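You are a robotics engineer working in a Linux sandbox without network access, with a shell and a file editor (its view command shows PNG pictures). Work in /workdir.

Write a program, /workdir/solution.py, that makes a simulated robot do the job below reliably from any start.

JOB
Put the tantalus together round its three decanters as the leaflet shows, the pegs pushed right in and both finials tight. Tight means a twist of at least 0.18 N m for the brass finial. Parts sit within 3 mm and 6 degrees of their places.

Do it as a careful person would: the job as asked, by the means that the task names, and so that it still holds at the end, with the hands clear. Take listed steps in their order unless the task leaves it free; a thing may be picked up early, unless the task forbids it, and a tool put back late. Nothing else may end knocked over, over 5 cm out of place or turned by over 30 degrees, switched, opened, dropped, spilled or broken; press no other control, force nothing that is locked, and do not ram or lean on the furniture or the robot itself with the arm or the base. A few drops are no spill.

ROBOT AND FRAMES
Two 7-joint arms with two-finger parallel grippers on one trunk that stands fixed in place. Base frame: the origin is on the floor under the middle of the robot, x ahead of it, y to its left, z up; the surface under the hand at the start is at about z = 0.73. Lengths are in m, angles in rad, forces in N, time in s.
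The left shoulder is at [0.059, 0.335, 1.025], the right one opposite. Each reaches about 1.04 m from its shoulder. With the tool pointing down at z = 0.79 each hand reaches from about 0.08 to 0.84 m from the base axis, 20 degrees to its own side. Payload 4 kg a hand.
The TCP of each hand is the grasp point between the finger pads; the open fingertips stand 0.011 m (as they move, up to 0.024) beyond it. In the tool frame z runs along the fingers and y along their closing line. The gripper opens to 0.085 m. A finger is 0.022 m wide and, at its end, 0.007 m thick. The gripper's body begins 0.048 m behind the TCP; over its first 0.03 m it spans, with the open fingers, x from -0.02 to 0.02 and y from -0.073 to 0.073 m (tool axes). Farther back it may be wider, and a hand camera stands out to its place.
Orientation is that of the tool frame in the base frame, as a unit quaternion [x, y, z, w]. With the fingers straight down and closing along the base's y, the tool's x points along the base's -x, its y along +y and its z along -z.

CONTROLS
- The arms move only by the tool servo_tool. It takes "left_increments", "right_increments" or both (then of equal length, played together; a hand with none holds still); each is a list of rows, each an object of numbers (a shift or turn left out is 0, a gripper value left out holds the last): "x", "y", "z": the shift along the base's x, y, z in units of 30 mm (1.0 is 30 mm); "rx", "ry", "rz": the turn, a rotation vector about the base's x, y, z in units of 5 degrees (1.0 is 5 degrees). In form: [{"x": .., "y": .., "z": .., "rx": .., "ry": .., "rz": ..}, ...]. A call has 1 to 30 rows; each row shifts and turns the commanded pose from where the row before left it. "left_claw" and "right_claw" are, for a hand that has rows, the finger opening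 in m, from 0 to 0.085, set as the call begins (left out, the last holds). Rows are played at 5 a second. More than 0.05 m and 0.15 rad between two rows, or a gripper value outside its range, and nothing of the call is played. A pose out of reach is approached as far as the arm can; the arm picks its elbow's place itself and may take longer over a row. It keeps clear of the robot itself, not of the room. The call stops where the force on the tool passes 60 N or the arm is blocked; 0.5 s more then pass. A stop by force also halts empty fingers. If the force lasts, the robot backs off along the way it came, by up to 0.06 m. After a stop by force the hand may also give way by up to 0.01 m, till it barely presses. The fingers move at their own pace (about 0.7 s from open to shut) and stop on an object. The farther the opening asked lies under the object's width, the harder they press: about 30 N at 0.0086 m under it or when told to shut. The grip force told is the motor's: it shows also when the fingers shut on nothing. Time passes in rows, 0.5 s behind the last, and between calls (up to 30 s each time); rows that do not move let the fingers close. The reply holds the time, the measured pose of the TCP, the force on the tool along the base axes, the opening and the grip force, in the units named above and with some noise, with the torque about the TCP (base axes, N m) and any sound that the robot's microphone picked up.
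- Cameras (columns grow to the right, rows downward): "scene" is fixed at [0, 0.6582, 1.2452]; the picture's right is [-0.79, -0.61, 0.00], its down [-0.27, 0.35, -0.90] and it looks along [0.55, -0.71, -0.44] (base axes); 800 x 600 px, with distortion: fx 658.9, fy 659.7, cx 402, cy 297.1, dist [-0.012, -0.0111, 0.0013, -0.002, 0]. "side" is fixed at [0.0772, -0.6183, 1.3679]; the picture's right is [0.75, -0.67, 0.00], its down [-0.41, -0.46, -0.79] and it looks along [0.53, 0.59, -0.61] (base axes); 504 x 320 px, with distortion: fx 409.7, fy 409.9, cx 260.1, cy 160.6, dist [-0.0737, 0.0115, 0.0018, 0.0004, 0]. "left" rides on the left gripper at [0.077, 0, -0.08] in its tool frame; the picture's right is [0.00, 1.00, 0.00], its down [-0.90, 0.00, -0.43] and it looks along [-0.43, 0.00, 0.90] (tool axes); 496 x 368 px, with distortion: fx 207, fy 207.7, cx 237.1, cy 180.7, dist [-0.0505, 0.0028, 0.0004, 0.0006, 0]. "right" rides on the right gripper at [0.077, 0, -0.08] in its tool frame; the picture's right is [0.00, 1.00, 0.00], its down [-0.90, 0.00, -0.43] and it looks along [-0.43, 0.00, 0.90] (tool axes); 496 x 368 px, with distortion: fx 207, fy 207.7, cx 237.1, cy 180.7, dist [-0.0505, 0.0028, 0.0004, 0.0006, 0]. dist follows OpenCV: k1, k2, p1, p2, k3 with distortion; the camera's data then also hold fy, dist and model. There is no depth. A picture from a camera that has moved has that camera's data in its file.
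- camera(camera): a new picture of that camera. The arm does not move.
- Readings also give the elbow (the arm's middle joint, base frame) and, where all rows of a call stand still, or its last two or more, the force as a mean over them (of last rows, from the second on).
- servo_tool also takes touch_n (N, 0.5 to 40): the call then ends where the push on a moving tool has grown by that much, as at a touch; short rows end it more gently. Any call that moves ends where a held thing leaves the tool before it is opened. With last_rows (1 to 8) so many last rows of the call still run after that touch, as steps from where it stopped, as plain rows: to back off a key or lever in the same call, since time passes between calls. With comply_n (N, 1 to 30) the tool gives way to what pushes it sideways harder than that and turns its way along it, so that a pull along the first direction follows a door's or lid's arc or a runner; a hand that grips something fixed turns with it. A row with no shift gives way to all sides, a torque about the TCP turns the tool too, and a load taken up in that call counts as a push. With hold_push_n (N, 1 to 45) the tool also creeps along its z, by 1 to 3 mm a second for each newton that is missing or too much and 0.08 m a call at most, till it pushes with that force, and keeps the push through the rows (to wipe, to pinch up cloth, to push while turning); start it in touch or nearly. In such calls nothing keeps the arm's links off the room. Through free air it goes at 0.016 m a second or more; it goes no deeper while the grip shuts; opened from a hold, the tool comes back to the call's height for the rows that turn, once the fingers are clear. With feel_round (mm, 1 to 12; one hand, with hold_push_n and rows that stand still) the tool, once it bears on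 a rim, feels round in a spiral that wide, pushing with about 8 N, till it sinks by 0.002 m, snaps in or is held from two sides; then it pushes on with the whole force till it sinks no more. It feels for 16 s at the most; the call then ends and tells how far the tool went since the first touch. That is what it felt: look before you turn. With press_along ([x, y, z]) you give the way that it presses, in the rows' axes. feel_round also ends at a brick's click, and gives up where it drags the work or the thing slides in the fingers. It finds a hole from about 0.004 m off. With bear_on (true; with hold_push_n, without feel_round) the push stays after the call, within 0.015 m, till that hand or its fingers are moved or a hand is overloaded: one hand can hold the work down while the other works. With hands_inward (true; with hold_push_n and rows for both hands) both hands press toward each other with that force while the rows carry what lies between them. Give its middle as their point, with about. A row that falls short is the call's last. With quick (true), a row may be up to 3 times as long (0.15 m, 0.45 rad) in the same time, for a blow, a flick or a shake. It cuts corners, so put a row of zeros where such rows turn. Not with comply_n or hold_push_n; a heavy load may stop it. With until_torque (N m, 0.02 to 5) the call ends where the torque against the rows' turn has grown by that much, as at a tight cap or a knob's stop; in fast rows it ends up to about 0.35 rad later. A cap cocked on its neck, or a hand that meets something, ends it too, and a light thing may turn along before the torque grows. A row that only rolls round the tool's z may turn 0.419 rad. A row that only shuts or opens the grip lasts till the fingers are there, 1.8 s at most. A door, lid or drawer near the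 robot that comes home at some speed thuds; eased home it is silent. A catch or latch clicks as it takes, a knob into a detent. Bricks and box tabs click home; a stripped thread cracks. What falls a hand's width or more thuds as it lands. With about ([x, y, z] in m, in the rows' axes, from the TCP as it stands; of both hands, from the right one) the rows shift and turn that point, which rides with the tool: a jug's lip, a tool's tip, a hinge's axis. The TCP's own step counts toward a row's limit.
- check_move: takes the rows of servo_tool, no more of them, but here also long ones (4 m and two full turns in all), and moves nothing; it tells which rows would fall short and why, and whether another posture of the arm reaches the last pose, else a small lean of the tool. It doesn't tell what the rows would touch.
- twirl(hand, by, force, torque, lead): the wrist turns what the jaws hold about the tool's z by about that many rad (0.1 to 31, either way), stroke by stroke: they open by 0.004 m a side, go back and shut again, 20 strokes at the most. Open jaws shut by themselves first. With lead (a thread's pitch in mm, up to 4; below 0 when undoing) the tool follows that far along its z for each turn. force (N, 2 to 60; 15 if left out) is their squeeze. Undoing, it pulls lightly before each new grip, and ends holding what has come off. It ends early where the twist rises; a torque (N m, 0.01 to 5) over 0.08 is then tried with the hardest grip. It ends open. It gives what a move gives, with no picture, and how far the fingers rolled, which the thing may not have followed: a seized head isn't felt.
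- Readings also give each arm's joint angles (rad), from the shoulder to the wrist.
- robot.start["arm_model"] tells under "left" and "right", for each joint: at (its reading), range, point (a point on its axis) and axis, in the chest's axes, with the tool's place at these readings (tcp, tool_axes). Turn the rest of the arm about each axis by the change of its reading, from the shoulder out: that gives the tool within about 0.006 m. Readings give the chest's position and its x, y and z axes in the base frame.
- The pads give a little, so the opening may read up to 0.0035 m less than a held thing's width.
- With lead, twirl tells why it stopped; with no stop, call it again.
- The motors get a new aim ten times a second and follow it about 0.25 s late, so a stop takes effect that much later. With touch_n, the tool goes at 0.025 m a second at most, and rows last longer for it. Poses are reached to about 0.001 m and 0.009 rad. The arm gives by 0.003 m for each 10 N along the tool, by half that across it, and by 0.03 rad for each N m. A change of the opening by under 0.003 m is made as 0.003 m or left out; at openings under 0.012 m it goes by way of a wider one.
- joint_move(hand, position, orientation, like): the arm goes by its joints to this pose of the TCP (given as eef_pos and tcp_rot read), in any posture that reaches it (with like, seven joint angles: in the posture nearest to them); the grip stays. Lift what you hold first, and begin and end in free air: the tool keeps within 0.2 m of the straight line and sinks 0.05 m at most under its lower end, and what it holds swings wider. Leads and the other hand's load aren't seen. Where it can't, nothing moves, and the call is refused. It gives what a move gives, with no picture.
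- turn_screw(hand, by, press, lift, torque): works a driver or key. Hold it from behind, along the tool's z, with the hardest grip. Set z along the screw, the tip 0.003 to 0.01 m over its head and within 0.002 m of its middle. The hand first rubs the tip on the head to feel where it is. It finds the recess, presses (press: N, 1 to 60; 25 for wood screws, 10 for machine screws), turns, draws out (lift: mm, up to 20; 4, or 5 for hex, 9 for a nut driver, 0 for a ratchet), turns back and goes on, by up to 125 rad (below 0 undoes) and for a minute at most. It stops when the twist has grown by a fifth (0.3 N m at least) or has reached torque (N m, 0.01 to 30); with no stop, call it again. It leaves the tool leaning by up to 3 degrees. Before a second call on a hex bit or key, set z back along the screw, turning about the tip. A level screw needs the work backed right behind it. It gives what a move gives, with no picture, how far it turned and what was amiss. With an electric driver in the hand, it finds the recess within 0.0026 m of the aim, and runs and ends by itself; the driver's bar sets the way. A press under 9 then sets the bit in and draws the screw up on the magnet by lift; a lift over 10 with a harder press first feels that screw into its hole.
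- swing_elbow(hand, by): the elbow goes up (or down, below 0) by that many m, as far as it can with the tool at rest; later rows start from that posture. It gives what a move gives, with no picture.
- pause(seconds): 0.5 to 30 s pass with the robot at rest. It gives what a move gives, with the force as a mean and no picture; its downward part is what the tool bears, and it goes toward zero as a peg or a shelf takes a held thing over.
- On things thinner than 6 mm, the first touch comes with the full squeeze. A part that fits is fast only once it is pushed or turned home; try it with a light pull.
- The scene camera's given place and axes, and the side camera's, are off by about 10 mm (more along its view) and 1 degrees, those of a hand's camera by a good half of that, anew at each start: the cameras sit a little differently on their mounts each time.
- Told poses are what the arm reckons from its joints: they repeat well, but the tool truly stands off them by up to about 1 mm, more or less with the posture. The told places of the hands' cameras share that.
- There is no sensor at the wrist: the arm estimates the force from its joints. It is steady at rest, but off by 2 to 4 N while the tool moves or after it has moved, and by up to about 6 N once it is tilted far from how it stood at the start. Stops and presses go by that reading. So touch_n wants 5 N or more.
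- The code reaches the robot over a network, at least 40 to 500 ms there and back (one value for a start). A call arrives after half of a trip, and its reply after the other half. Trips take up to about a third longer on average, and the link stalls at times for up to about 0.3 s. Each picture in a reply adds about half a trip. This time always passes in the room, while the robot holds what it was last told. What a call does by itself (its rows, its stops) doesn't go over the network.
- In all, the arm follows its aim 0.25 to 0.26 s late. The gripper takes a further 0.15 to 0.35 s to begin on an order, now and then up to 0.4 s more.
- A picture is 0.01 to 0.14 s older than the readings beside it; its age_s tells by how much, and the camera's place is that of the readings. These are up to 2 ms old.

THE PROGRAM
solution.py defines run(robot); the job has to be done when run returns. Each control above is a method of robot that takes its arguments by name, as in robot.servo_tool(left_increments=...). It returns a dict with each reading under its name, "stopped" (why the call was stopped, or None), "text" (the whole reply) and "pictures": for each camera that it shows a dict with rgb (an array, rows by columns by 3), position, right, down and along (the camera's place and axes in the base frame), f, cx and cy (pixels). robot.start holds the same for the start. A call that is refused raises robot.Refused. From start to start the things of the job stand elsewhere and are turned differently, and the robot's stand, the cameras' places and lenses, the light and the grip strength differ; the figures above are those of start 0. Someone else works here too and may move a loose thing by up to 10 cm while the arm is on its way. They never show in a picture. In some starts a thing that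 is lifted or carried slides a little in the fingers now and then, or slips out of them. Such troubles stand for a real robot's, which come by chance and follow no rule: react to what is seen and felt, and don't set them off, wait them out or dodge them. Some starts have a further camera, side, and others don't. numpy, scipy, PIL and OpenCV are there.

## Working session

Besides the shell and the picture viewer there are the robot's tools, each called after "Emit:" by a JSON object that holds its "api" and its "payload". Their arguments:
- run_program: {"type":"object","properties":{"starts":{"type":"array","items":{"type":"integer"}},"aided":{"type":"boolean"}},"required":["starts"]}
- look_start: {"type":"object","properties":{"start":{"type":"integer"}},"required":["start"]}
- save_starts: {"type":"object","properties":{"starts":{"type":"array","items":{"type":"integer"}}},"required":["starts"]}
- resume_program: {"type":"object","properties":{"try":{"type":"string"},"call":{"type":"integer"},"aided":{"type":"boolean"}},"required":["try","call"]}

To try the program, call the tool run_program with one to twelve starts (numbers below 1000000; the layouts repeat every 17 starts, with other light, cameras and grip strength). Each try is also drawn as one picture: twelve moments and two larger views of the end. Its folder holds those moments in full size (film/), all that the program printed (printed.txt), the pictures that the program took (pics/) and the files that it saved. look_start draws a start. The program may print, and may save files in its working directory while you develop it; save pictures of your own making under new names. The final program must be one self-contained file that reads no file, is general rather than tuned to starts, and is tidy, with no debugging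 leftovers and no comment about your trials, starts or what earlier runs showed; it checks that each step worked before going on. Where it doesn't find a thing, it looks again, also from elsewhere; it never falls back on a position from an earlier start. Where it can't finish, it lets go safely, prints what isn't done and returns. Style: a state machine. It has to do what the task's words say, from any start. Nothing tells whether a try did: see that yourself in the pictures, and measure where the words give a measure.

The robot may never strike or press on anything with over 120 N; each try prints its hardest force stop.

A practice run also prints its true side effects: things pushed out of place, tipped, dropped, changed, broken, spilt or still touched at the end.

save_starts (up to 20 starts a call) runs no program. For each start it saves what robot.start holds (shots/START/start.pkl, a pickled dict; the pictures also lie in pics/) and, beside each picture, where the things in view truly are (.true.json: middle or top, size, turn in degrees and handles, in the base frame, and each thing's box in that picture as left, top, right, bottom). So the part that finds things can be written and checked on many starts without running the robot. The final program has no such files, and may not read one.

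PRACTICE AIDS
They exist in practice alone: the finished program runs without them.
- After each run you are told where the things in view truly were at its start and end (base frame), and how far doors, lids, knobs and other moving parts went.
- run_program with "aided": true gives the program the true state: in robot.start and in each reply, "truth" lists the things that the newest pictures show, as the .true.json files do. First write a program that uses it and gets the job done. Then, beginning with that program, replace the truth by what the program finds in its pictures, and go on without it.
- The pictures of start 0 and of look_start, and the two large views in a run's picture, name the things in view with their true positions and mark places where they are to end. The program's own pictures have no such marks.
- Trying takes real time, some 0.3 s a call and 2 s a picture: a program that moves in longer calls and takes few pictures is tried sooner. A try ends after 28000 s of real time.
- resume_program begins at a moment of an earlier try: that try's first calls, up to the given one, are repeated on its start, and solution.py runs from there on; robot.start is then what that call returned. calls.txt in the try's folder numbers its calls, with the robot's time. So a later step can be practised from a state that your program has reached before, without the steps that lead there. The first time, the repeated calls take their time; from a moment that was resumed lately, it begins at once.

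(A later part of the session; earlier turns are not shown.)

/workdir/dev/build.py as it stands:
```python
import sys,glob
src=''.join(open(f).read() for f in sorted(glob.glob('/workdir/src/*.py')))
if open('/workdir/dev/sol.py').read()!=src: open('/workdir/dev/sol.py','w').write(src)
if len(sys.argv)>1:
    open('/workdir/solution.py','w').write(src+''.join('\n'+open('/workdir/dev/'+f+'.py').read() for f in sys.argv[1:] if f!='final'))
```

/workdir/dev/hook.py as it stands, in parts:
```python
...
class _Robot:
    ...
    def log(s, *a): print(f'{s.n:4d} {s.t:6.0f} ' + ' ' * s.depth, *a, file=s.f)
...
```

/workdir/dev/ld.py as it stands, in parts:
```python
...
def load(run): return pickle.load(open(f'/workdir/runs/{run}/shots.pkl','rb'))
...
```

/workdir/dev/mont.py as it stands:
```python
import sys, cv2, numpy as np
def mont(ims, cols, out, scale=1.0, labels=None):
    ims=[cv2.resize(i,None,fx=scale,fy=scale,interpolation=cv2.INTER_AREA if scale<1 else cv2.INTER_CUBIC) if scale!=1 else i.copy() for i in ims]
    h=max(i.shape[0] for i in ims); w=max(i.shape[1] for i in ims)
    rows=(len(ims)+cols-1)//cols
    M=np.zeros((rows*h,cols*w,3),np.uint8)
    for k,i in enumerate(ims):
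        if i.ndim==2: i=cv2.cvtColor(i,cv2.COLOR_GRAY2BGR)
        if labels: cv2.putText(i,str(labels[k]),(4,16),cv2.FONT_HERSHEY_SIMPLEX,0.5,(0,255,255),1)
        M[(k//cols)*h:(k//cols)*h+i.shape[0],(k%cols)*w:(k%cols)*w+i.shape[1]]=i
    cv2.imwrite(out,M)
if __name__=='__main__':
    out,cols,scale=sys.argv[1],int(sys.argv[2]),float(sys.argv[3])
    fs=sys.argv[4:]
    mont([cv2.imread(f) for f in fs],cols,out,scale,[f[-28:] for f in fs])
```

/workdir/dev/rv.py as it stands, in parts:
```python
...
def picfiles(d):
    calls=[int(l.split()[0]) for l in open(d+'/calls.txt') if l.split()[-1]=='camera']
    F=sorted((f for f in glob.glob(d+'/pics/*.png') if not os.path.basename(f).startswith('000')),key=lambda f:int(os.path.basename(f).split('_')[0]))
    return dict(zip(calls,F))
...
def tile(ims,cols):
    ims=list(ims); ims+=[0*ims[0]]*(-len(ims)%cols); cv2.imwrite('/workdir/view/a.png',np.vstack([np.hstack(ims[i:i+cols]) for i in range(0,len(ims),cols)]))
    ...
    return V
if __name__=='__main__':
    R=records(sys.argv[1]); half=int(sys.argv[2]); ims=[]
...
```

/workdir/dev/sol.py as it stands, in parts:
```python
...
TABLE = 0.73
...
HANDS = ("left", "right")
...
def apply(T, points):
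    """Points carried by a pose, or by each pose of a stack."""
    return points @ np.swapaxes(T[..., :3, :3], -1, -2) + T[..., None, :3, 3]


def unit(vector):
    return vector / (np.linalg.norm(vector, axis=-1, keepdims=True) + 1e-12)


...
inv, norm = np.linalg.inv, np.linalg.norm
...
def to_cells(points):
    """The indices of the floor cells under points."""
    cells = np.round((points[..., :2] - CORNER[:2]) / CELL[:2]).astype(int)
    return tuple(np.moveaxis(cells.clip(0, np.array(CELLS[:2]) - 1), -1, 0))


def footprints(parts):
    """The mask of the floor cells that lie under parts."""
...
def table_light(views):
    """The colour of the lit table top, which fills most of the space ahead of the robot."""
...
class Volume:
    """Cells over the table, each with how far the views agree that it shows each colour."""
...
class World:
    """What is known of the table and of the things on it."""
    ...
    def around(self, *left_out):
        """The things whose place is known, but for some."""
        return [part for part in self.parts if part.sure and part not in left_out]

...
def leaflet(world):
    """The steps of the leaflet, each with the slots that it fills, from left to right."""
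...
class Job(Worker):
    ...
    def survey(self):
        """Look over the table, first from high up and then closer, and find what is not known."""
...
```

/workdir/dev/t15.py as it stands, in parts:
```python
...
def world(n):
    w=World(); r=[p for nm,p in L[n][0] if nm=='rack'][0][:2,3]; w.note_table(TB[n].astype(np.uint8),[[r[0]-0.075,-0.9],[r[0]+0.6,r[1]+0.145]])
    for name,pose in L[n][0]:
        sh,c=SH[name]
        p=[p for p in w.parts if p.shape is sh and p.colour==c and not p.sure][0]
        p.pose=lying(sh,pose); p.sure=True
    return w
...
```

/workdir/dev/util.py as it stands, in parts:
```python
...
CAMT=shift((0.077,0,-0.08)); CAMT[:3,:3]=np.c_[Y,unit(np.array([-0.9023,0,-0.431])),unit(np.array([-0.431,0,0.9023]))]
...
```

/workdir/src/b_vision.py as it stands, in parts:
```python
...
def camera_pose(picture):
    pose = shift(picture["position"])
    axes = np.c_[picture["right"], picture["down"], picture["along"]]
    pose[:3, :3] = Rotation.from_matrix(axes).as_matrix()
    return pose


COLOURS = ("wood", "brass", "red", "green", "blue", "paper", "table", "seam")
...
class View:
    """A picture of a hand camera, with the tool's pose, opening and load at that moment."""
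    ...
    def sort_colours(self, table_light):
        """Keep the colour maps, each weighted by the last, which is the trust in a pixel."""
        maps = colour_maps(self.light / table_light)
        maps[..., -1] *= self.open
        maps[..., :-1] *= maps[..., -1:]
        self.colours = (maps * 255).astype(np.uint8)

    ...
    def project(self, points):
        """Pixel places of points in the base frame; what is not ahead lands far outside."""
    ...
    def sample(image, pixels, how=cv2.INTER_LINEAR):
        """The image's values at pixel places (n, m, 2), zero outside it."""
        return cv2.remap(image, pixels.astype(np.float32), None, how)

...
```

View /workdir/runs/023_start29/film.png

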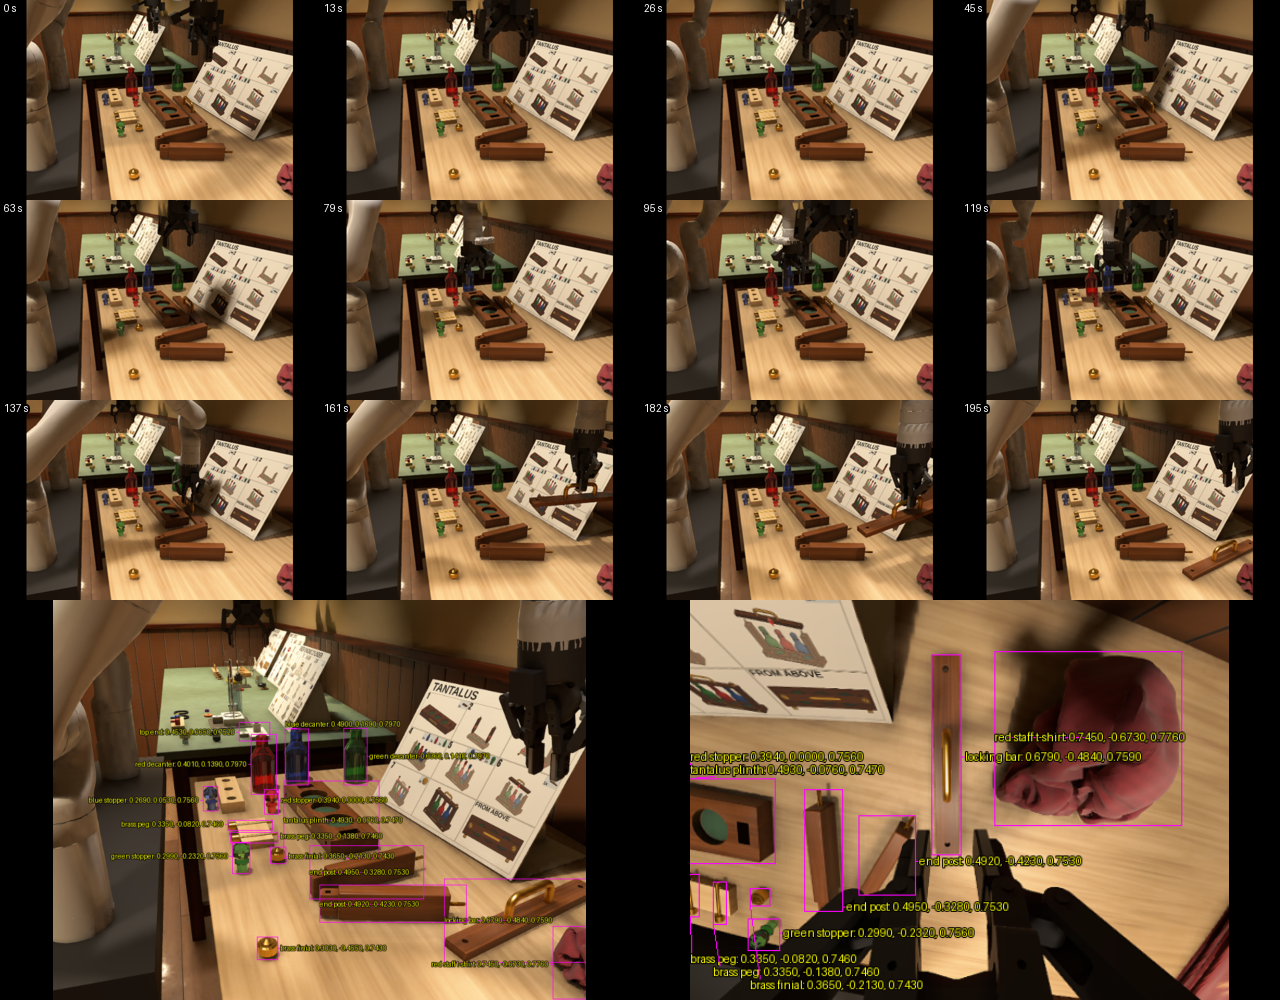

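```bash
cd /workdir/dev && cat util.py | head -40; ls ../runs/023_start29 ../runs/023_start29/film | head -40; ls ../runs/023_start29/pics | head -8; grep -n "go \|GIVE" ../runs/023_start29/log.txt | tail -5 | cut -c1-200; sed -n '91,97p' ../runs/023_start29/calls.txt | cut -c1-200
```

```text
import sys,os,pickle,json,glob,time
sys.path.insert(0,'/workdir/dev')
os.system('python3 /workdir/dev/build.py')
from sol import *
from mont import mont
np.set_printoptions(suppress=True,precision=2,linewidth=200)
def load(run): return pickle.load(open(glob.glob(f'/workdir/runs/{run}*/shots.pkl')[0],'rb'))
def toolof(r,h,pre=''):
    T=shift(r[pre+h+'_eef_pos']); T[:3,:3]=Rotation.from_quat(r[pre+h+'_tcp_rot']).as_matrix(); return T
def oldview(s,mount):
    h=s['cam']; C=shift(s['position']); C[:3,:3]=np.c_[s['right'],s['down'],s['along']]
    v=View(s,mount,C@inv(CAMT),s.get('r_'+h+'_width',0.085)); v.truth=s.get('truth'); return v
CAMT=shift((0.077,0,-0.08)); CAMT[:3,:3]=np.c_[Y,unit(np.array([-0.9023,0,-0.431])),unit(np.array([-0.431,0,0.9023]))]
def canvas(v,sc=2,gam=0.8,mask=False):
    im=(((v.rgb/255.)**gam)*255).astype(np.uint8)[...,::-1].copy()
    if mask: im[...,0][v.open==0]=120
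    return cv2.resize(im,None,fx=sc,fy=sc,interpolation=cv2.INTER_CUBIC)
def dots(im,px,sc=2,col=(0,255,255)):
    for u in (px+.5)*sc-.5:
        if abs(u).max()<1e4: cv2.circle(im,(int(round(u[0]*8)),int(round(u[1]*8))),6,col,-1,cv2.LINE_AA,3)
def overlay(v,parts,sc=2,mask=False,gam=0.8):
    im=canvas(v,sc,gam,mask); parts=[p for p in parts if p.pose is not None]
    for p in parts:
        t=Trace(v,p.shape,p.pose,[q for q in parts if q is not p],3)
        if len(t.local):
            o,w=t.match(1.0); ok=(w>0.2)&(abs(o)<0.9)
            dots(im,t.pixels[ok],sc,(0,255,0)); dots(im,t.pixels[~ok],sc,(255,0,255))
    return im
def crop(im,v,P,half,sc):
    c=np.round(v.project(np.array(P)[None])[0]*sc).astype(int); h=int(half*sc)
    im=cv2.copyMakeBorder(im,h,h,h,h,0); c=np.clip(c,0,[im.shape[1]-2*h,im.shape[0]-2*h]); return im[c[1]:c[1]+2*h,c[0]:c[0]+2*h]
SH={'tantalus plinth':(PLINTH,'wood'),'end post':(POST,'wood'),'locking bar':(BAR,'wood'),'brass peg':(PEG,'brass'),'brass finial':(FINIAL,'brass'),'tantalus leaflet':(LEAFLET,'paper')}
for c in ('red','green','blue'): SH[c+' decanter']=(DECANTER,c); SH[c+' stopper']=(STOPPER,c)
def truepart(t):
    """pose from a truth entry (axis direction of lying round things is a guess from yaw)"""
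    sh,c=SH[t['name']]; p=Part(t['name'],sh,c); yaw=t['yaw']*DEG; tilt=t.get('tilt',0)*DEG
    if sh is POST and tilt>0.5: R=turn(Z*yaw)@turn(X*np.pi/2)
    elif sh is PEG: R=turn(Z*(yaw-np.pi/2))@turn(Y*tilt)
    elif sh is LEAFLET: R=turn(Z*(yaw+np.pi/2))@turn(Y*36*DEG)
    elif sh.round: R=turn(Z*(yaw-np.pi/2))@turn(Y*tilt)
../runs/023_start29:
calls.txt
film
film.png
fits.pkl
log.txt
pics
printed.txt
solution.py

../runs/023_start29/film:
00_0s.png
01_13s.png
02_26s.png
03_45s.png
04_63s.png
05_79s.png
06_95s.png
07_119s.png
08_137s.png
09_161s.png
10_182s.png
11_195s.png
000_left.json
000_left.png
000_right.json
000_right.png
000_scene.json
000_scene.png
000_side.json
000_side.png
31:  69    101    go l [454 -77 877   0   0 150] n2 4s twist 195/196 bend 1.09 q [0.817, 0.75, 0.035, 1.302, -0.03, 1.086, -0.257]
32:  72    105    go l [454 -78 876   0   0 240] n2 4s twist 272/286 bend 1.09 q [1.038, 0.775, 0.447, 1.319, -0.344, 1.115, -1.599]
55:  75    125   go l [ 428  471 1050    0    0   80] n2 20s twist 62/60 bend 1.32 q [-0.531, 0.218, -0.204, 1.602, 0.047, 1.319, 2.065]
57:  78    129    go r [ 594 -110  845    0    0  270] n2 4s twist 244/247 bend 1.05 q [0.328, 0.822, -0.119, 1.281, 0.103, 1.047, 1.11]
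107: 126    185  GIVE_UP cpu 26
91 146.1 s servo_tool
92 146.4 s check_move
93 151.2 s servo_tool
94 152.8 s servo_tool
95 153.0 s check_move
96 154.2 s servo_tool
97 155.8 s servo_tool
```

```bash
cd /workdir && cat src/d_paths.py
```

```text
# ---------------------------------------------------------------- reach and paths

SHOULDERS = {hand: np.array([0.06, 0.335 * OUTWARD[hand], 1.025]) for hand in HANDS}
UPPER_ARM, FOREARM, WRIST = 0.4208, 0.3143, 0.3095
BERTH = 20 * MM


def reach(hand, tools):
    """For tool poses: the span from shoulder to wrist, and the forearm's direction with the elbow up."""
    span = tools[..., :3, 3] - WRIST * tools[..., :3, 2] - SHOULDERS[hand]
    length, along = norm(span, axis=-1, keepdims=True), unit(span)
    up = unit(Z - along * along[..., 2:])
    cos = np.clip((FOREARM ** 2 + length ** 2 - UPPER_ARM ** 2) / (2 * FOREARM * length), -1, 1)
    return span, along * cos - up * np.sqrt(1 - cos ** 2)


def posture(hand, tools):
    """For tool poses: the wrist's distance and bearing from the shoulder, its bend and twist."""
    span, forearm = reach(hand, tools)
    x, y, z = np.einsum("...ij,...i->j...", tools[..., :3, :3], forearm)
    return (norm(span, axis=-1), np.arctan2(span[..., 1], span[..., 0]),
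            np.arccos(z.clip(-1, 1)), np.arctan2(-y, -x) % (2 * np.pi))


def skeleton(hand, tools):
    """For each tool pose, points along the arm from its shoulder to the hand's body."""
    span, forearm = reach(hand, tools)
    joints = [0 * span, span - FOREARM * forearm, span, span + 0.6 * WRIST * tools[..., :3, 2]]
    return SHOULDERS[hand] + np.concatenate(
        [np.linspace(a, b, 10, axis=-2) for a, b in zip(joints, joints[1:])], -2)


def to_poses(states):
    """Tool poses for states: a place, a lean about two axes and a heading."""
    lean = states[..., 3:] * (1, 1, 0)
    return shift(states[..., :3]) @ turn(states[..., 5:] * Z) @ turn(lean) @ DOWN


def wound(angle, near):
    """An angle with the whole turns added that bring it nearest to another."""
    return angle + 2 * np.pi * np.round((near - angle) / (2 * np.pi))


def to_states(hand, tools, twist=None):
    """The states of tool poses, with the heading wound as the wrist is, or would be."""
    up = -tools[..., :3, 2]
    lean = unit(np.cross(Z, up)) * np.arccos(up[..., 2:].clip(-1, 1))
    level = turn(-lean) @ tools @ DOWN
    _, bearing, _, likely = posture(hand, tools)
    heading = wound(np.arctan2(level[..., 1, 0], level[..., 0, 0]),
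                    bearing + (likely if twist is None else twist))
    lean = np.einsum("...ij,...i->...j", level[..., :3, :3], lean)
    return np.concatenate([tools[..., :3, 3], lean[..., :2], heading[..., None]], -1)


def leeway(hand, states):
    """How well the arm reaches states: 1 is with ease, below 0 not at all."""
    length, bearing, bend, twist = posture(hand, to_poses(states))
    twist = wound(twist, states[..., 5] - bearing)
    return np.minimum(1, np.min([(0.728 - length) / 0.06, (length - 0.248) / 0.07,
                                 (1.98 - bend) / 0.2, (bend - 0.25) / 0.45,
                                 (168 * DEG - abs(twist - np.pi)) / (20 * DEG)], axis=0))


def headroom(spheres, tools):
    """For each tool pose, how far the spheres that it carries stay over the table."""
    return (tools[..., 2, :3] @ spheres[:, :3].T - spheres[:, 3]).min(-1) + tools[..., 2, 3] - TABLE


def gaps(spheres, tools, obstacles):
    """For each tool pose the least gap, up to BERTH, between its spheres and the obstacles."""
    centres = apply(tools, spheres[:, :3]).reshape(-1, 3)
    radii = np.tile(spheres[:, 3], len(centres) // len(spheres))
    least = np.full(len(centres), BERTH)
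    lows, highs = centres.T - radii - BERTH, centres.T + radii + BERTH
    for part in obstacles:
        skin = apply(part.pose, part.shape.skin)
        near = np.flatnonzero((lows[1] < skin[:, 1].max()) & (highs[1] > skin[:, 1].min())
                              & (lows[0] < skin[:, 0].max()) & (highs[0] > skin[:, 0].min())
                              & (lows[2] < skin[:, 2].max()))
        if len(near):
            gap = part.shape.distance(apply(inv(part.pose), centres[near])) - radii[near]
            least[near] = np.minimum(least[near], gap)
    return least.reshape(*tools.shape[:-2], len(spheres)).min(-1)


def effort(hand, tools, ways, spheres, obstacles, least_gap=2.5 * MM):
    """The cost of tool poses from which the tool is also to go by each of some shifts.

    It grows where the arm is stretched or the room is tight, and is endless where it can't be done.
    """
    ways = [np.broadcast_to(way, tools.shape[:-2] + (3,)) for way in ways]
    states = to_states(hand, tools)
    ease = np.min([leeway(hand, states + np.concatenate([way, 0 * way], -1))
                   for way in (0 * ways[0], *ways)], axis=0)
    gap = np.where((ease > 0) & (headroom(spheres, tools) > 1.5 * MM), BERTH, -1)
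    for way in (0 * ways[0], *ways, *(way / 2 for way in ways)):
        fine = gap > least_gap
        if fine.any():
            gap[fine] = np.minimum(gap[fine], gaps(spheres, shift(way[fine]) @ tools[fine], obstacles))
    return np.where(gap > least_gap, 1.5 * (1 - ease) ** 2 + 2 * (1 - gap / BERTH) ** 4, np.inf)


def waypoints(hand, start, goal):
    """States that a path between two states may go by."""
    places = [grid((0.3, 0.42, 0.54), np.arange(-0.45, 0.46, 0.15), (0.9, 1.0, 1.1))]
    for end in (start, goal, (start + goal) / 2):
        inward = unit((SHOULDERS[hand] - end[:3]) * (1, 1, 0))
        offsets = grid((0, 0.08, 0.18), (0, 0.03, 0.07, 0.12, 0.18, 0.25))
        places.append(end[:3] + offsets @ [inward, Z])
        places.append(end[:3] - np.outer((0.04, 0.1), to_poses(end)[:3, 2]))
    turns = [start[3:], goal[3:], start[3:] * Z, goal[3:] * Z, (start[3:] + goal[3:]) / 2]
    turns = np.array(turns)[np.unique(np.round(np.array(turns) * 8), axis=0, return_index=True)[1]]
    return np.array([np.r_[place, way] for place in np.vstack(places) for way in turns])


def find_path(hand, start, goal, spheres, obstacles, bounds=None):
    """The states at the corners of a quick, clear path between two states, or None.

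    The path gives things a wide berth, except in the lanes that lead from and to its ends.
    It has its corners within the bounds, which are the least and the greatest x and y.
    """
    ends = np.array([start, goal])
    least_leeway = min(leeway(hand, start) - 0.02, 0)

    def room(states):
        tools = to_poses(states)
        return np.minimum(gaps(spheres, tools, obstacles), headroom(spheres, tools))

    end_gaps = room(ends) - 1.5 * MM

    def allowed(states):
        away = stride(states[:, None] - ends)
        lane = np.maximum(end_gaps, BERTH / 2) + 0.2 * (away - 0.15).clip(0)
        wanted = np.minimum(end_gaps + 0.2 * away, lane).min(1).clip(max=BERTH)
        fine = leeway(hand, states) >= least_leeway
        if fine.any():
            fine[fine] = room(states[fine]) >= wanted[fine]
        return fine

    def joined(a, b):
        states = np.linspace(a, b, int(stride(b - a) / (12 * MM)) + 3)
        return allowed(states[2::5]).all() and allowed(states).all()

    if joined(*ends):
        return ends
    if not allowed(ends[1:]).all():
        return None
    nodes = waypoints(hand, *ends)
    if bounds is not None:
        nodes[:, :2] = nodes[:, :2].clip(np.minimum(bounds[0], ends[:, :2].min(0) - BERTH),
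                                         np.maximum(bounds[1], ends[:, :2].max(0) + BERTH))
    nodes = nodes[allowed(nodes)]
    for way in (1, -1) if end_gaps[0] <= end_gaps[1] else (-1, 1):
        path = link_up(np.vstack([ends[::way], nodes]), joined)
        if path is not None:
            return path[::way]
    return None


def link_up(nodes, joined):
    """A short chain of joined states from the first of some to the second, or None."""
    steps = nodes[:, None] - nodes
    costs = np.hypot(norm(steps[..., :3], axis=-1), 0.25 * norm(steps[..., 3:], axis=-1)) + 0.1
    np.fill_diagonal(costs, 0)
    spent, came_from = {0: 0.0}, {}
    offers = np.full(costs.shape, np.inf)
    offers[0, 2:] = costs[0, 2:] + 1.3 * costs[2:, 1]
    for _ in range(800):
        i, j = np.unravel_index(offers.argmin(), offers.shape)
        if np.isinf(offers[i, j]):
            break
        offers[i, j] = np.inf
        if joined(nodes[i], nodes[j]):
            spent[j], came_from[j] = spent[i] + costs[i, j], i
            offers[j] = spent[j] + costs[j] + 1.3 * costs[:, 1]
            offers[:, list(spent)] = np.inf
            if j == 1:
                chain = [1]
                while chain[0]:
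                    chain.insert(0, came_from[chain[0]])
                return nodes[chain]
    return None
```

```bash
cd /workdir/dev && cat > sv.py <<'EOF'
"""offline replay of a run's first survey from its pictures"""
from rv import *
def rawviews(run,count=20):
    d=glob.glob(f'/workdir/runs/{run}')[0]; M={h:np.eye(4) for h in HANDS}; V=[]
    for n,f in list(picfiles(d).items())[:count]:
        h='left' if 'left' in f else 'right'; p=json.load(open(f[:-4]+'.json')); p['rgb']=cv2.imread(f)[...,::-1]
        v=View(p,M[h],camera_pose(p)@inv(CAMT),0.085); v.hand=h; v.n=n; v.high=v.tool[2,3]>1.0 and v.tool[2,2]<-0.99; V.append(v)
    L={h:table_light([v for v in V if v.high and v.hand==h]) for h in HANDS}
    for v in V: v.sort_colours(L[v.hand])
    return V,M,L
class Replay(Job):
    def __init__(s,run):
        s.V,s.M,s.lights=rawviews(run); s.world=World(); s.keep_free=[]; s.steps=leaflet(s.world); s.rounds=Counter(survey=1)
        s.arms={h:type('A',(),dict(hand=h,mount=s.M[h]))() for h in HANDS}
    def look_over(s,arm,k): return [v for v in s.V if v.high and v.hand==arm.hand]
    def look_round(s,p,d,hands=None): return [v for v in s.V if not v.high and v.hand in hands] if hands else []
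def replay(run):
    j=Replay(run)
    try: j.survey()
    except Setback as e: print(run,e)
    return j
def mapimage(j):
    w=j.world; seen=Volume([v for v in j.V if v.high]).cells[COLOURS.index('table'),:,:,0].astype(np.float32)
    im=np.dstack([seen*160]*3).astype(np.uint8); im[w.table>0,1]=230; im[footprints(w.around())>0]=(0,0,255)
    (r0,r1),(c0,c1)=to_cells(w.top); cv2.rectangle(im,(int(c0),int(r0)),(int(c1),int(r1)),(255,0,255))
    return cv2.resize(im[::-1,::-1],None,fx=1.7,fy=1.7,interpolation=cv2.INTER_NEAREST)
if __name__=='__main__':
    ims=[]
    for run in sys.argv[1:]:
        j=replay(run); im=mapimage(j).copy(); cv2.putText(im,run,(4,14),0,0.5,(255,255,255)); ims.append(im); print(run,j.world.top.ravel())
    tile(ims,3)
EOF
python3 sv.py 023_start28 023_start37 023_start22 023_start29 023_start27 023_start33
```

```text
023_start28 [ 0.39 -0.9   1.06  0.31]
023_start37 [ 0.29 -0.9   0.97  0.3 ]
023_start22 not found: peg, peg
023_start22 [ 0.43 -0.9   1.12  0.3 ]
023_start29 [ 0.24 -0.9   0.93  0.25]
023_start27 [ 0.39 -0.9   1.08  0.35]
023_start33 [ 0.4  -0.9   1.07  0.3 ]
```

View /workdir/view/a.png

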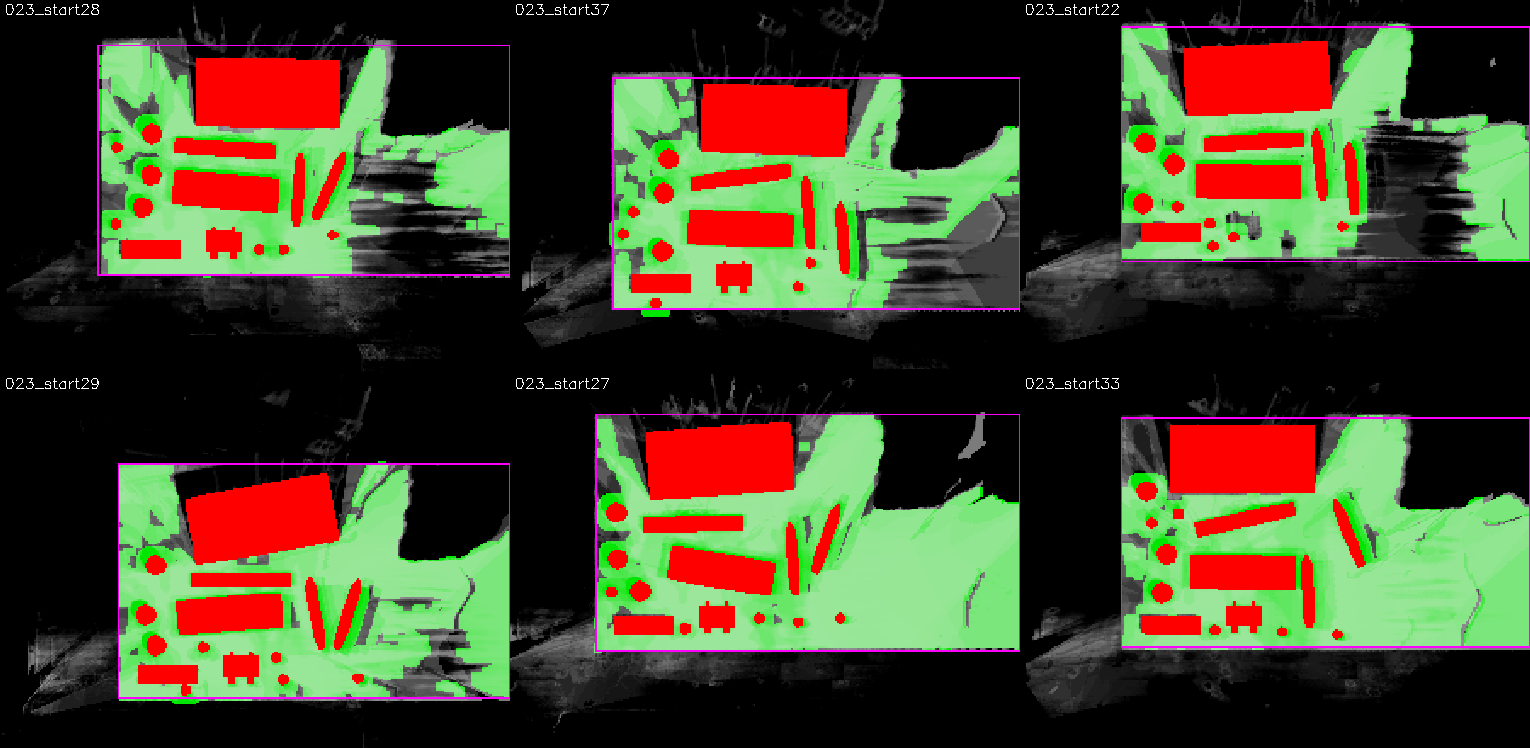

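View /workdir/runs/023_start29/pics/000_scene.png

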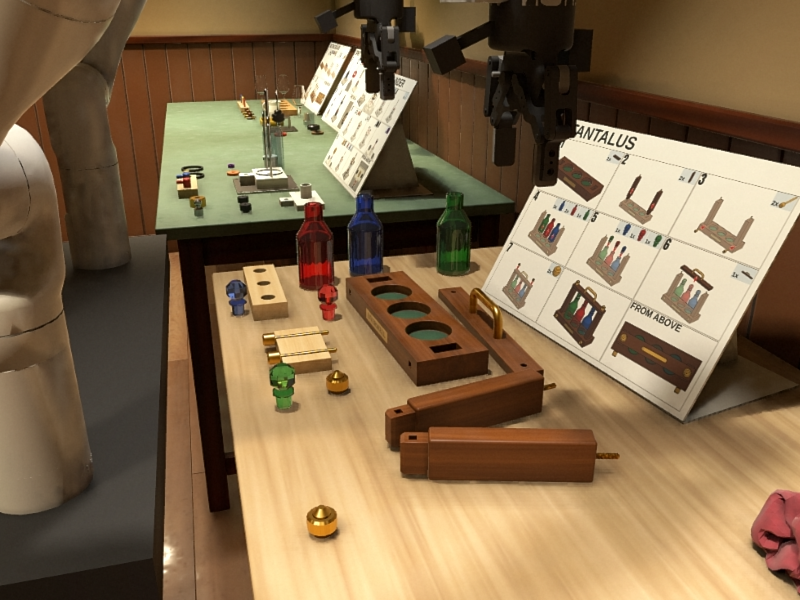

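```bash
cd /workdir/dev && cat > /tmp/a.py <<'EOF'
from sv import *
ims=[]
for run in ('023_start28','023_start37','023_start22'):
    V,M,L=rawviews(run); print(L)
    for v in [v for v in V if v.hand=='right' and v.high][1:3]:
        ims.append(v.rgb[...,::-1].copy())
    ims.append(np.dstack([v.colours[...,1],v.colours[...,6],v.colours[...,-1]]))
    P=np.array([[0.55,y,TABLE] for y in (-0.42,-0.5,-0.58,-0.66,-0.75)]); px=v.project(P); l=v.sample(cv2.blur(v.light,(9,9)),px[None])[0]
    r,g,b=np.log(l/L['right']+0.012).T; print(v.sample(v.rgb,px[None])[0].tolist(),'level',(r+g+b)/3,'red',r-g,'blue',b-g)
tile(ims,3)
# which fixed cameras see the space over the right end
for f in sorted(glob.glob('/workdir/runs/02[1-3]*/pics/000_s*.json')):
    p=json.load(open(f)); C=camera_pose(p); out=[]
    for P in ([0.6,-0.55,1.25],[0.6,-0.55,1.4]):
        l=apply(inv(C),np.array(P))[0]; u=l[:2]/l[2]*p['f']; out.append(bool(l[2]>0.1 and abs(u[0])<p['cx'] and abs(u[1])<p['cy']))
    if any(out): print(f[14:],out,p['position'])
EOF
PYTHONPATH=. python3 /tmp/a.py
```

```text
Traceback (most recent call last):
  File "/tmp/a.py", line 1, in <module>
    from sv import *
  File "/workdir/dev/sv.py", line 2, in <module>
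    from rv import *
  File "/workdir/dev/rv.py", line 1, in <module>
    from util import *
  File "/workdir/dev/util.py", line 4, in <module>
    from sol import *
  File "/workdir/dev/sol.py", line 11, in <module>
    import cv2
ModuleNotFoundError: No module named 'cv2'
```

View /workdir/view/a.png

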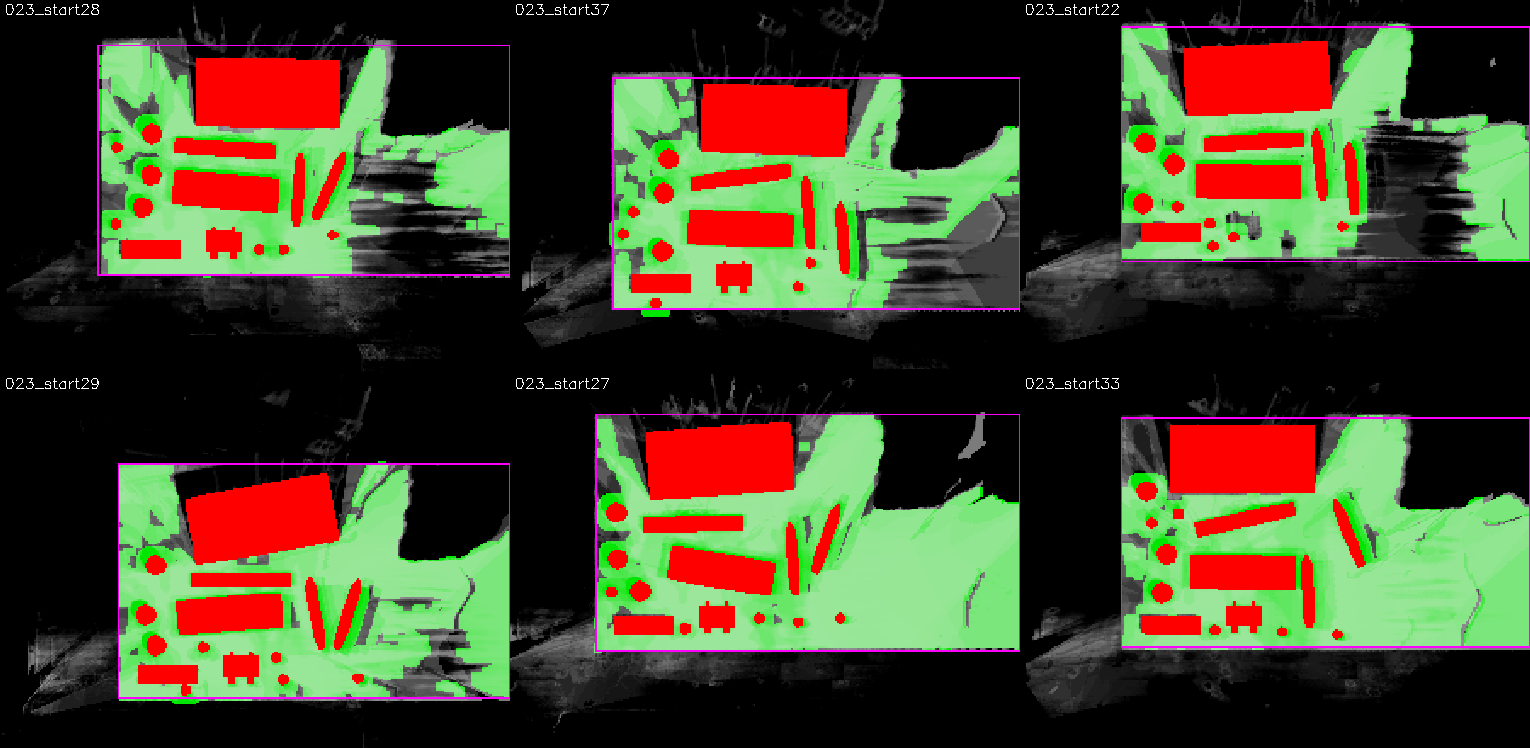

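```bash
cd /workdir/dev && cp /tmp/a.py t53.py && python3 t53.py | cut -c1-330
```

```text
{'left': array([0.47, 0.33, 0.17], dtype=float32), 'right': array([0.5 , 0.31, 0.15], dtype=float32)}
[[229, 187, 136], [252, 213, 153], [255, 240, 184], [252, 239, 184], [250, 220, 160]] level [0.54 0.72 0.94 0.98 0.85] red [-0.01 -0.07 -0.3  -0.34 -0.21] blue [0.03 0.02 0.12 0.14 0.05]
{'left': array([0.33, 0.19, 0.09], dtype=float32), 'right': array([0.33, 0.19, 0.1 ], dtype=float32)}
[[217, 176, 129], [231, 188, 136], [250, 211, 154], [254, 217, 158], [243, 199, 142]] level [0.79 0.97 1.21 1.21 1.05] red [-0.09 -0.09 -0.18 -0.19 -0.11] blue [ 0.01 -0.02  0.02 -0.01 -0.05]
{'left': array([0.6 , 0.36, 0.16], dtype=float32), 'right': array([0.91, 0.5 , 0.21], dtype=float32)}
[[200, 151, 97], [235, 179, 121], [255, 207, 143], [253, 222, 157], [255, 205, 140]] level [-0.39 -0.11  0.19  0.35  0.14] red [ 0.04  0.03 -0.11 -0.3  -0.06] blue [-0.07 -0.    0.05  0.12  0.  ]
021_start15/pics/000_scene.json [True, False] [-0.0741, -1.2887, 1.1424]
021_start15/pics/000_side.json [True, True] [-0.302, -1.3524, 1.7946]
021_start2/pics/000_side.json [True, True] [-0.1123, -1.4285, 1.7265]
021_start5/pics/000_side.json [True, True] [0.1915, -1.3643, 1.8116]
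021_start9/pics/000_side.json [True, True] [0.2512, -0.9398, 1.6672]
022_start15/pics/000_scene.json [True, False] [-0.0741, -1.2887, 1.1424]
022_start15/pics/000_side.json [True, True] [-0.302, -1.3524, 1.7946]
022_start18/pics/000_scene.json [True, False] [0.4995, 0.841, 1.0527]
022_start18/pics/000_side.json [True, False] [0.2545, -0.6829, 1.5232]
022_start20/pics/000_side.json [True, False] [0.2344, -0.7637, 1.3561]
022_start23/pics/000_side.json [True, True] [0.2113, -1.0172, 1.5817]
022_start24/pics/000_side.json [True, False] [0.1923, -0.7359, 1.4249]
023_start22/pics/000_scene.json [True, False] [0.1818, -1.1447, 1.3407]
023_start22/pics/000_side.json [True, False] [0.3796, -0.546, 1.6205]
023_start27/pics/000_scene.json [True, False] [0.1465, 0.7753, 1.0484]
023_start27/pics/000_side.json [True, True] [0.3316, -1.106, 1.5408]
023_start37/pics/000_side.json [True, True] [-0.1215, -1.2545, 1.829]
```

View /workdir/view/a.png

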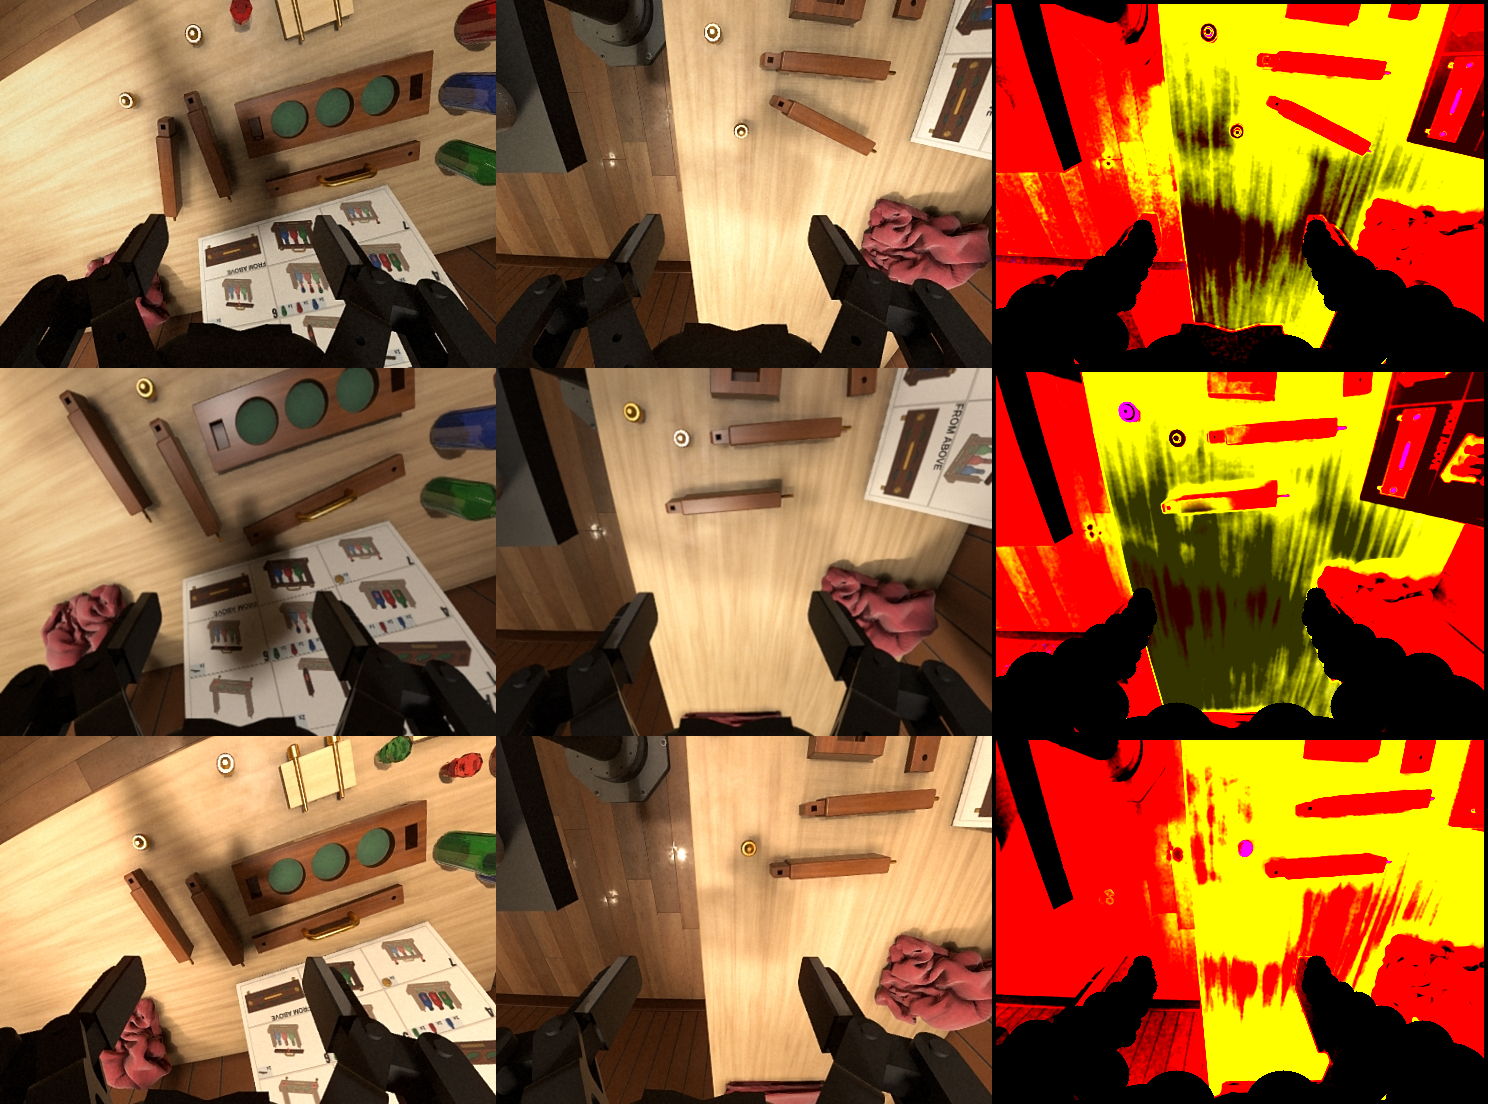

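```bash
cd /workdir && python3 - <<'EOF'
import cv2,numpy as np
F=['021_start15/pics/000_scene','021_start15/pics/000_side','021_start5/pics/000_side','022_start18/pics/000_scene','023_start27/pics/000_side','023_start22/pics/000_scene']
I=[cv2.resize((((cv2.imread(f'runs/{f}.png')/255.)**0.75)*255).astype(np.uint8),(600,420)) for f in F]
cv2.imwrite('view/a.png',np.vstack([np.hstack(I[:3]),np.hstack(I[3:])]))
EOF
```

```text
(no output)
```

View /workdir/view/a.png

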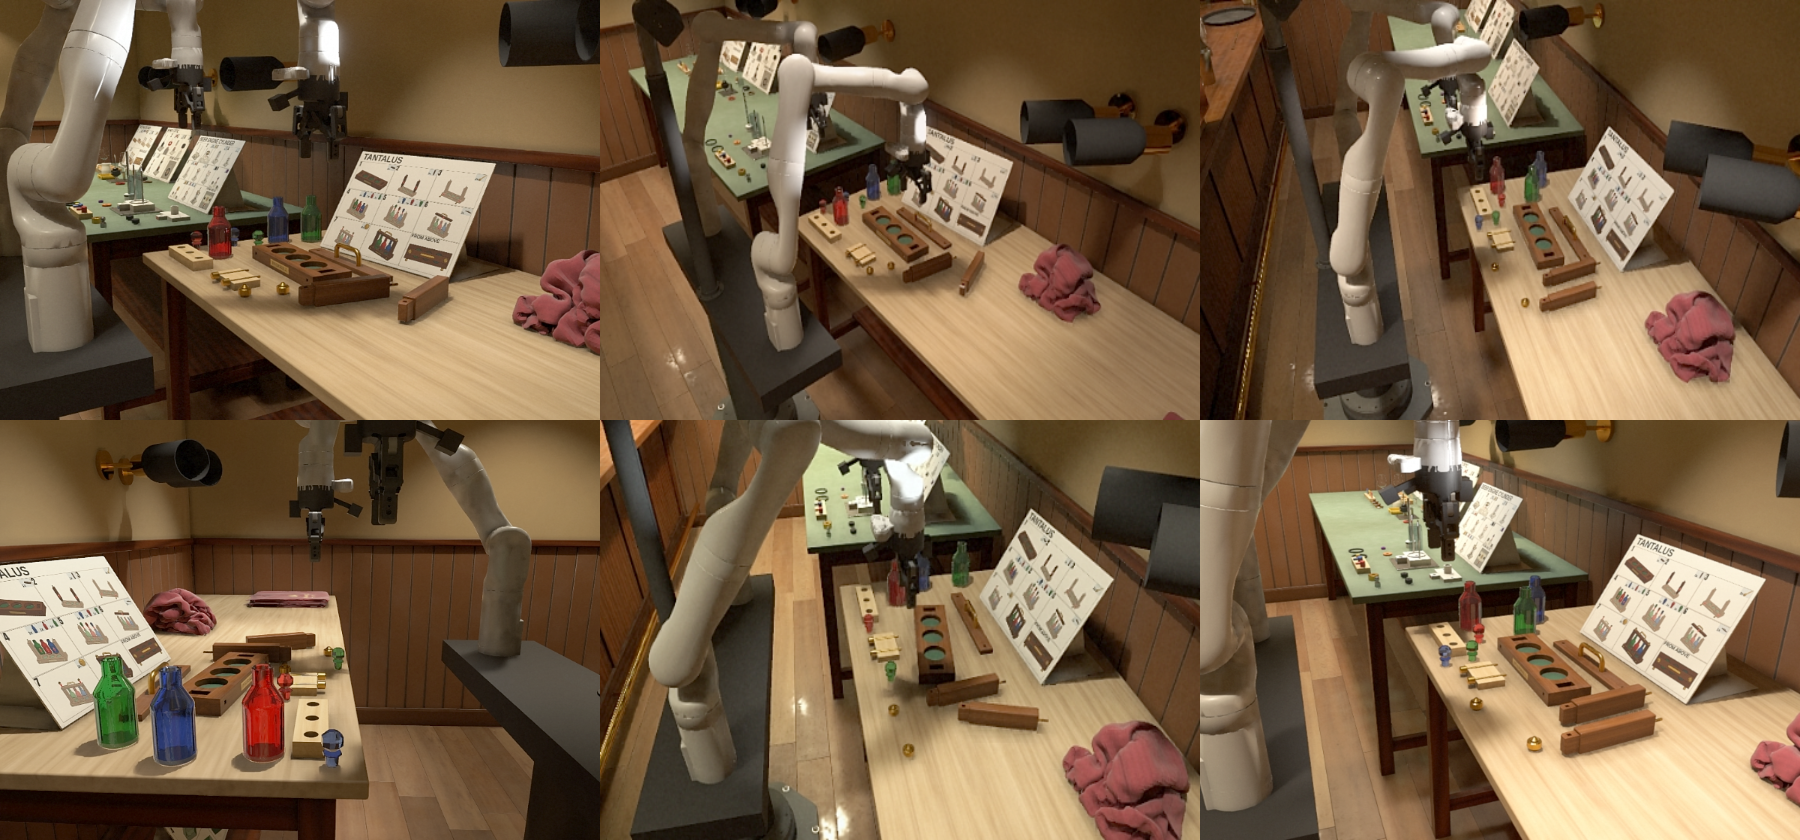

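```bash
cd /workdir/dev && cat > t54.py <<'EOF'
from rv import *
F=['021_start15/pics/000_scene','021_start15/pics/000_side','021_start5/pics/000_side','022_start18/pics/000_scene','023_start27/pics/000_side','023_start22/pics/000_scene']
def origin(n):
    T=[t for f in glob.glob(f'/workdir/shots/{n%17}/pics/*.true.json') for t in (lambda j:j if isinstance(j,list) else j.get('things',j.get('truth')))(json.load(open(f))) if t['name']=='brass peg']
    C=np.array([t['centre'] for t in T]); return np.array([C[:,0].mean(),(C[:,1].max()+C[:,1].min())/2,0])
PTS={'A':{0:(506,33),1:(422,121),2:(465,143),3:(192,43),4:(498,82)},'B':{0:(585,30),1:(465,141),2:(501,180),3:(212,45),4:(553,127)},'C':{0:(227,73),1:(220,45),2:(321,20),5:(298,10)},'Awall':{1:(520,104),3:(108,46)},'Cwall':{1:(288,30),2:(397,17),5:(400,12)}}
for name,obs in PTS.items():
    A=np.zeros((3,3)); b=np.zeros(3); rays=[]
    for k,(u,v) in obs.items():
        p=json.load(open(f'/workdir/runs/{F[k]}.json')); h,w=cv2.imread(f'/workdir/runs/{F[k]}.png').shape[:2]; C=camera_pose(p)
        K=np.array([[p['f'],0,p['cx']],[0,p.get('fy',p['f']),p['cy']],[0,0,1]])
        xy=cv2.undistortPoints(np.array([[[u*w/600,v*h/420]]],float),K,np.array(p.get('dist',[0]*5),float))[0,0]
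        d=unit(C[:3,:3]@np.r_[xy,1]); o=C[:3,3]-origin(int(F[k].split('start')[1].split('/')[0])); P=np.eye(3)-np.outer(d,d); A+=P; b+=P@o; rays.append((P,o,p['f']*420/h))
    x=np.linalg.solve(A,b); print(name,x.round(3),[round(norm(P@(x-o)),3) for P,o,f in rays],'m/px',[round(norm(x-o)/f,4) for P,o,f in rays])
for n in range(17): print(n,origin(n)[:2].round(3),end='; ')
EOF
python3 t54.py | sed 's/np.float64//g'
```

```text
A [ 0.3  -0.41  1.26] [(0.012), (0.014), (0.012), (0.017), (0.011)] m/px [(0.0019), (0.0026), (0.0023), (0.0031), (0.0016)]
B [ 0.29 -0.57  1.26] [(0.026), (0.017), (0.013), (0.021), (0.016)] m/px [(0.0018), (0.0024), (0.0021), (0.0035), (0.0014)]
C [0.3  0.76 1.22] [(0.016), (0.02), (0.007), (0.013)] m/px [(0.0037), (0.0042), (0.0042), (0.0035)]
Awall [ 0.57 -0.55  1.28] [(0.017), (0.017)] m/px [(0.0029), (0.0036)]
Cwall [0.63 0.68 1.23] [(0.022), (0.002), (0.023)] m/px [(0.0044), (0.0042), (0.0036)]
0 [ 0.39 -0.01]; 1 [ 0.54 -0.06]; 2 [ 0.43 -0.16]; 3 [ 0.39 -0.06]; 4 [ 0.54 -0.01]; 5 [ 0.54 -0.06]; 6 [ 0.54 -0.06]; 7 [ 0.43 -0.06]; 8 [ 0.48 -0.06]; 9 [ 0.39 -0.01]; 10 [ 0.48 -0.01]; 11 [ 0.48 -0.06]; 12 [ 0.34 -0.11]; 13 [0.48 0.04]; 14 [0.39 0.04]; 15 [ 0.43 -0.16]; 16 [ 0.48 -0.06]; 
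```

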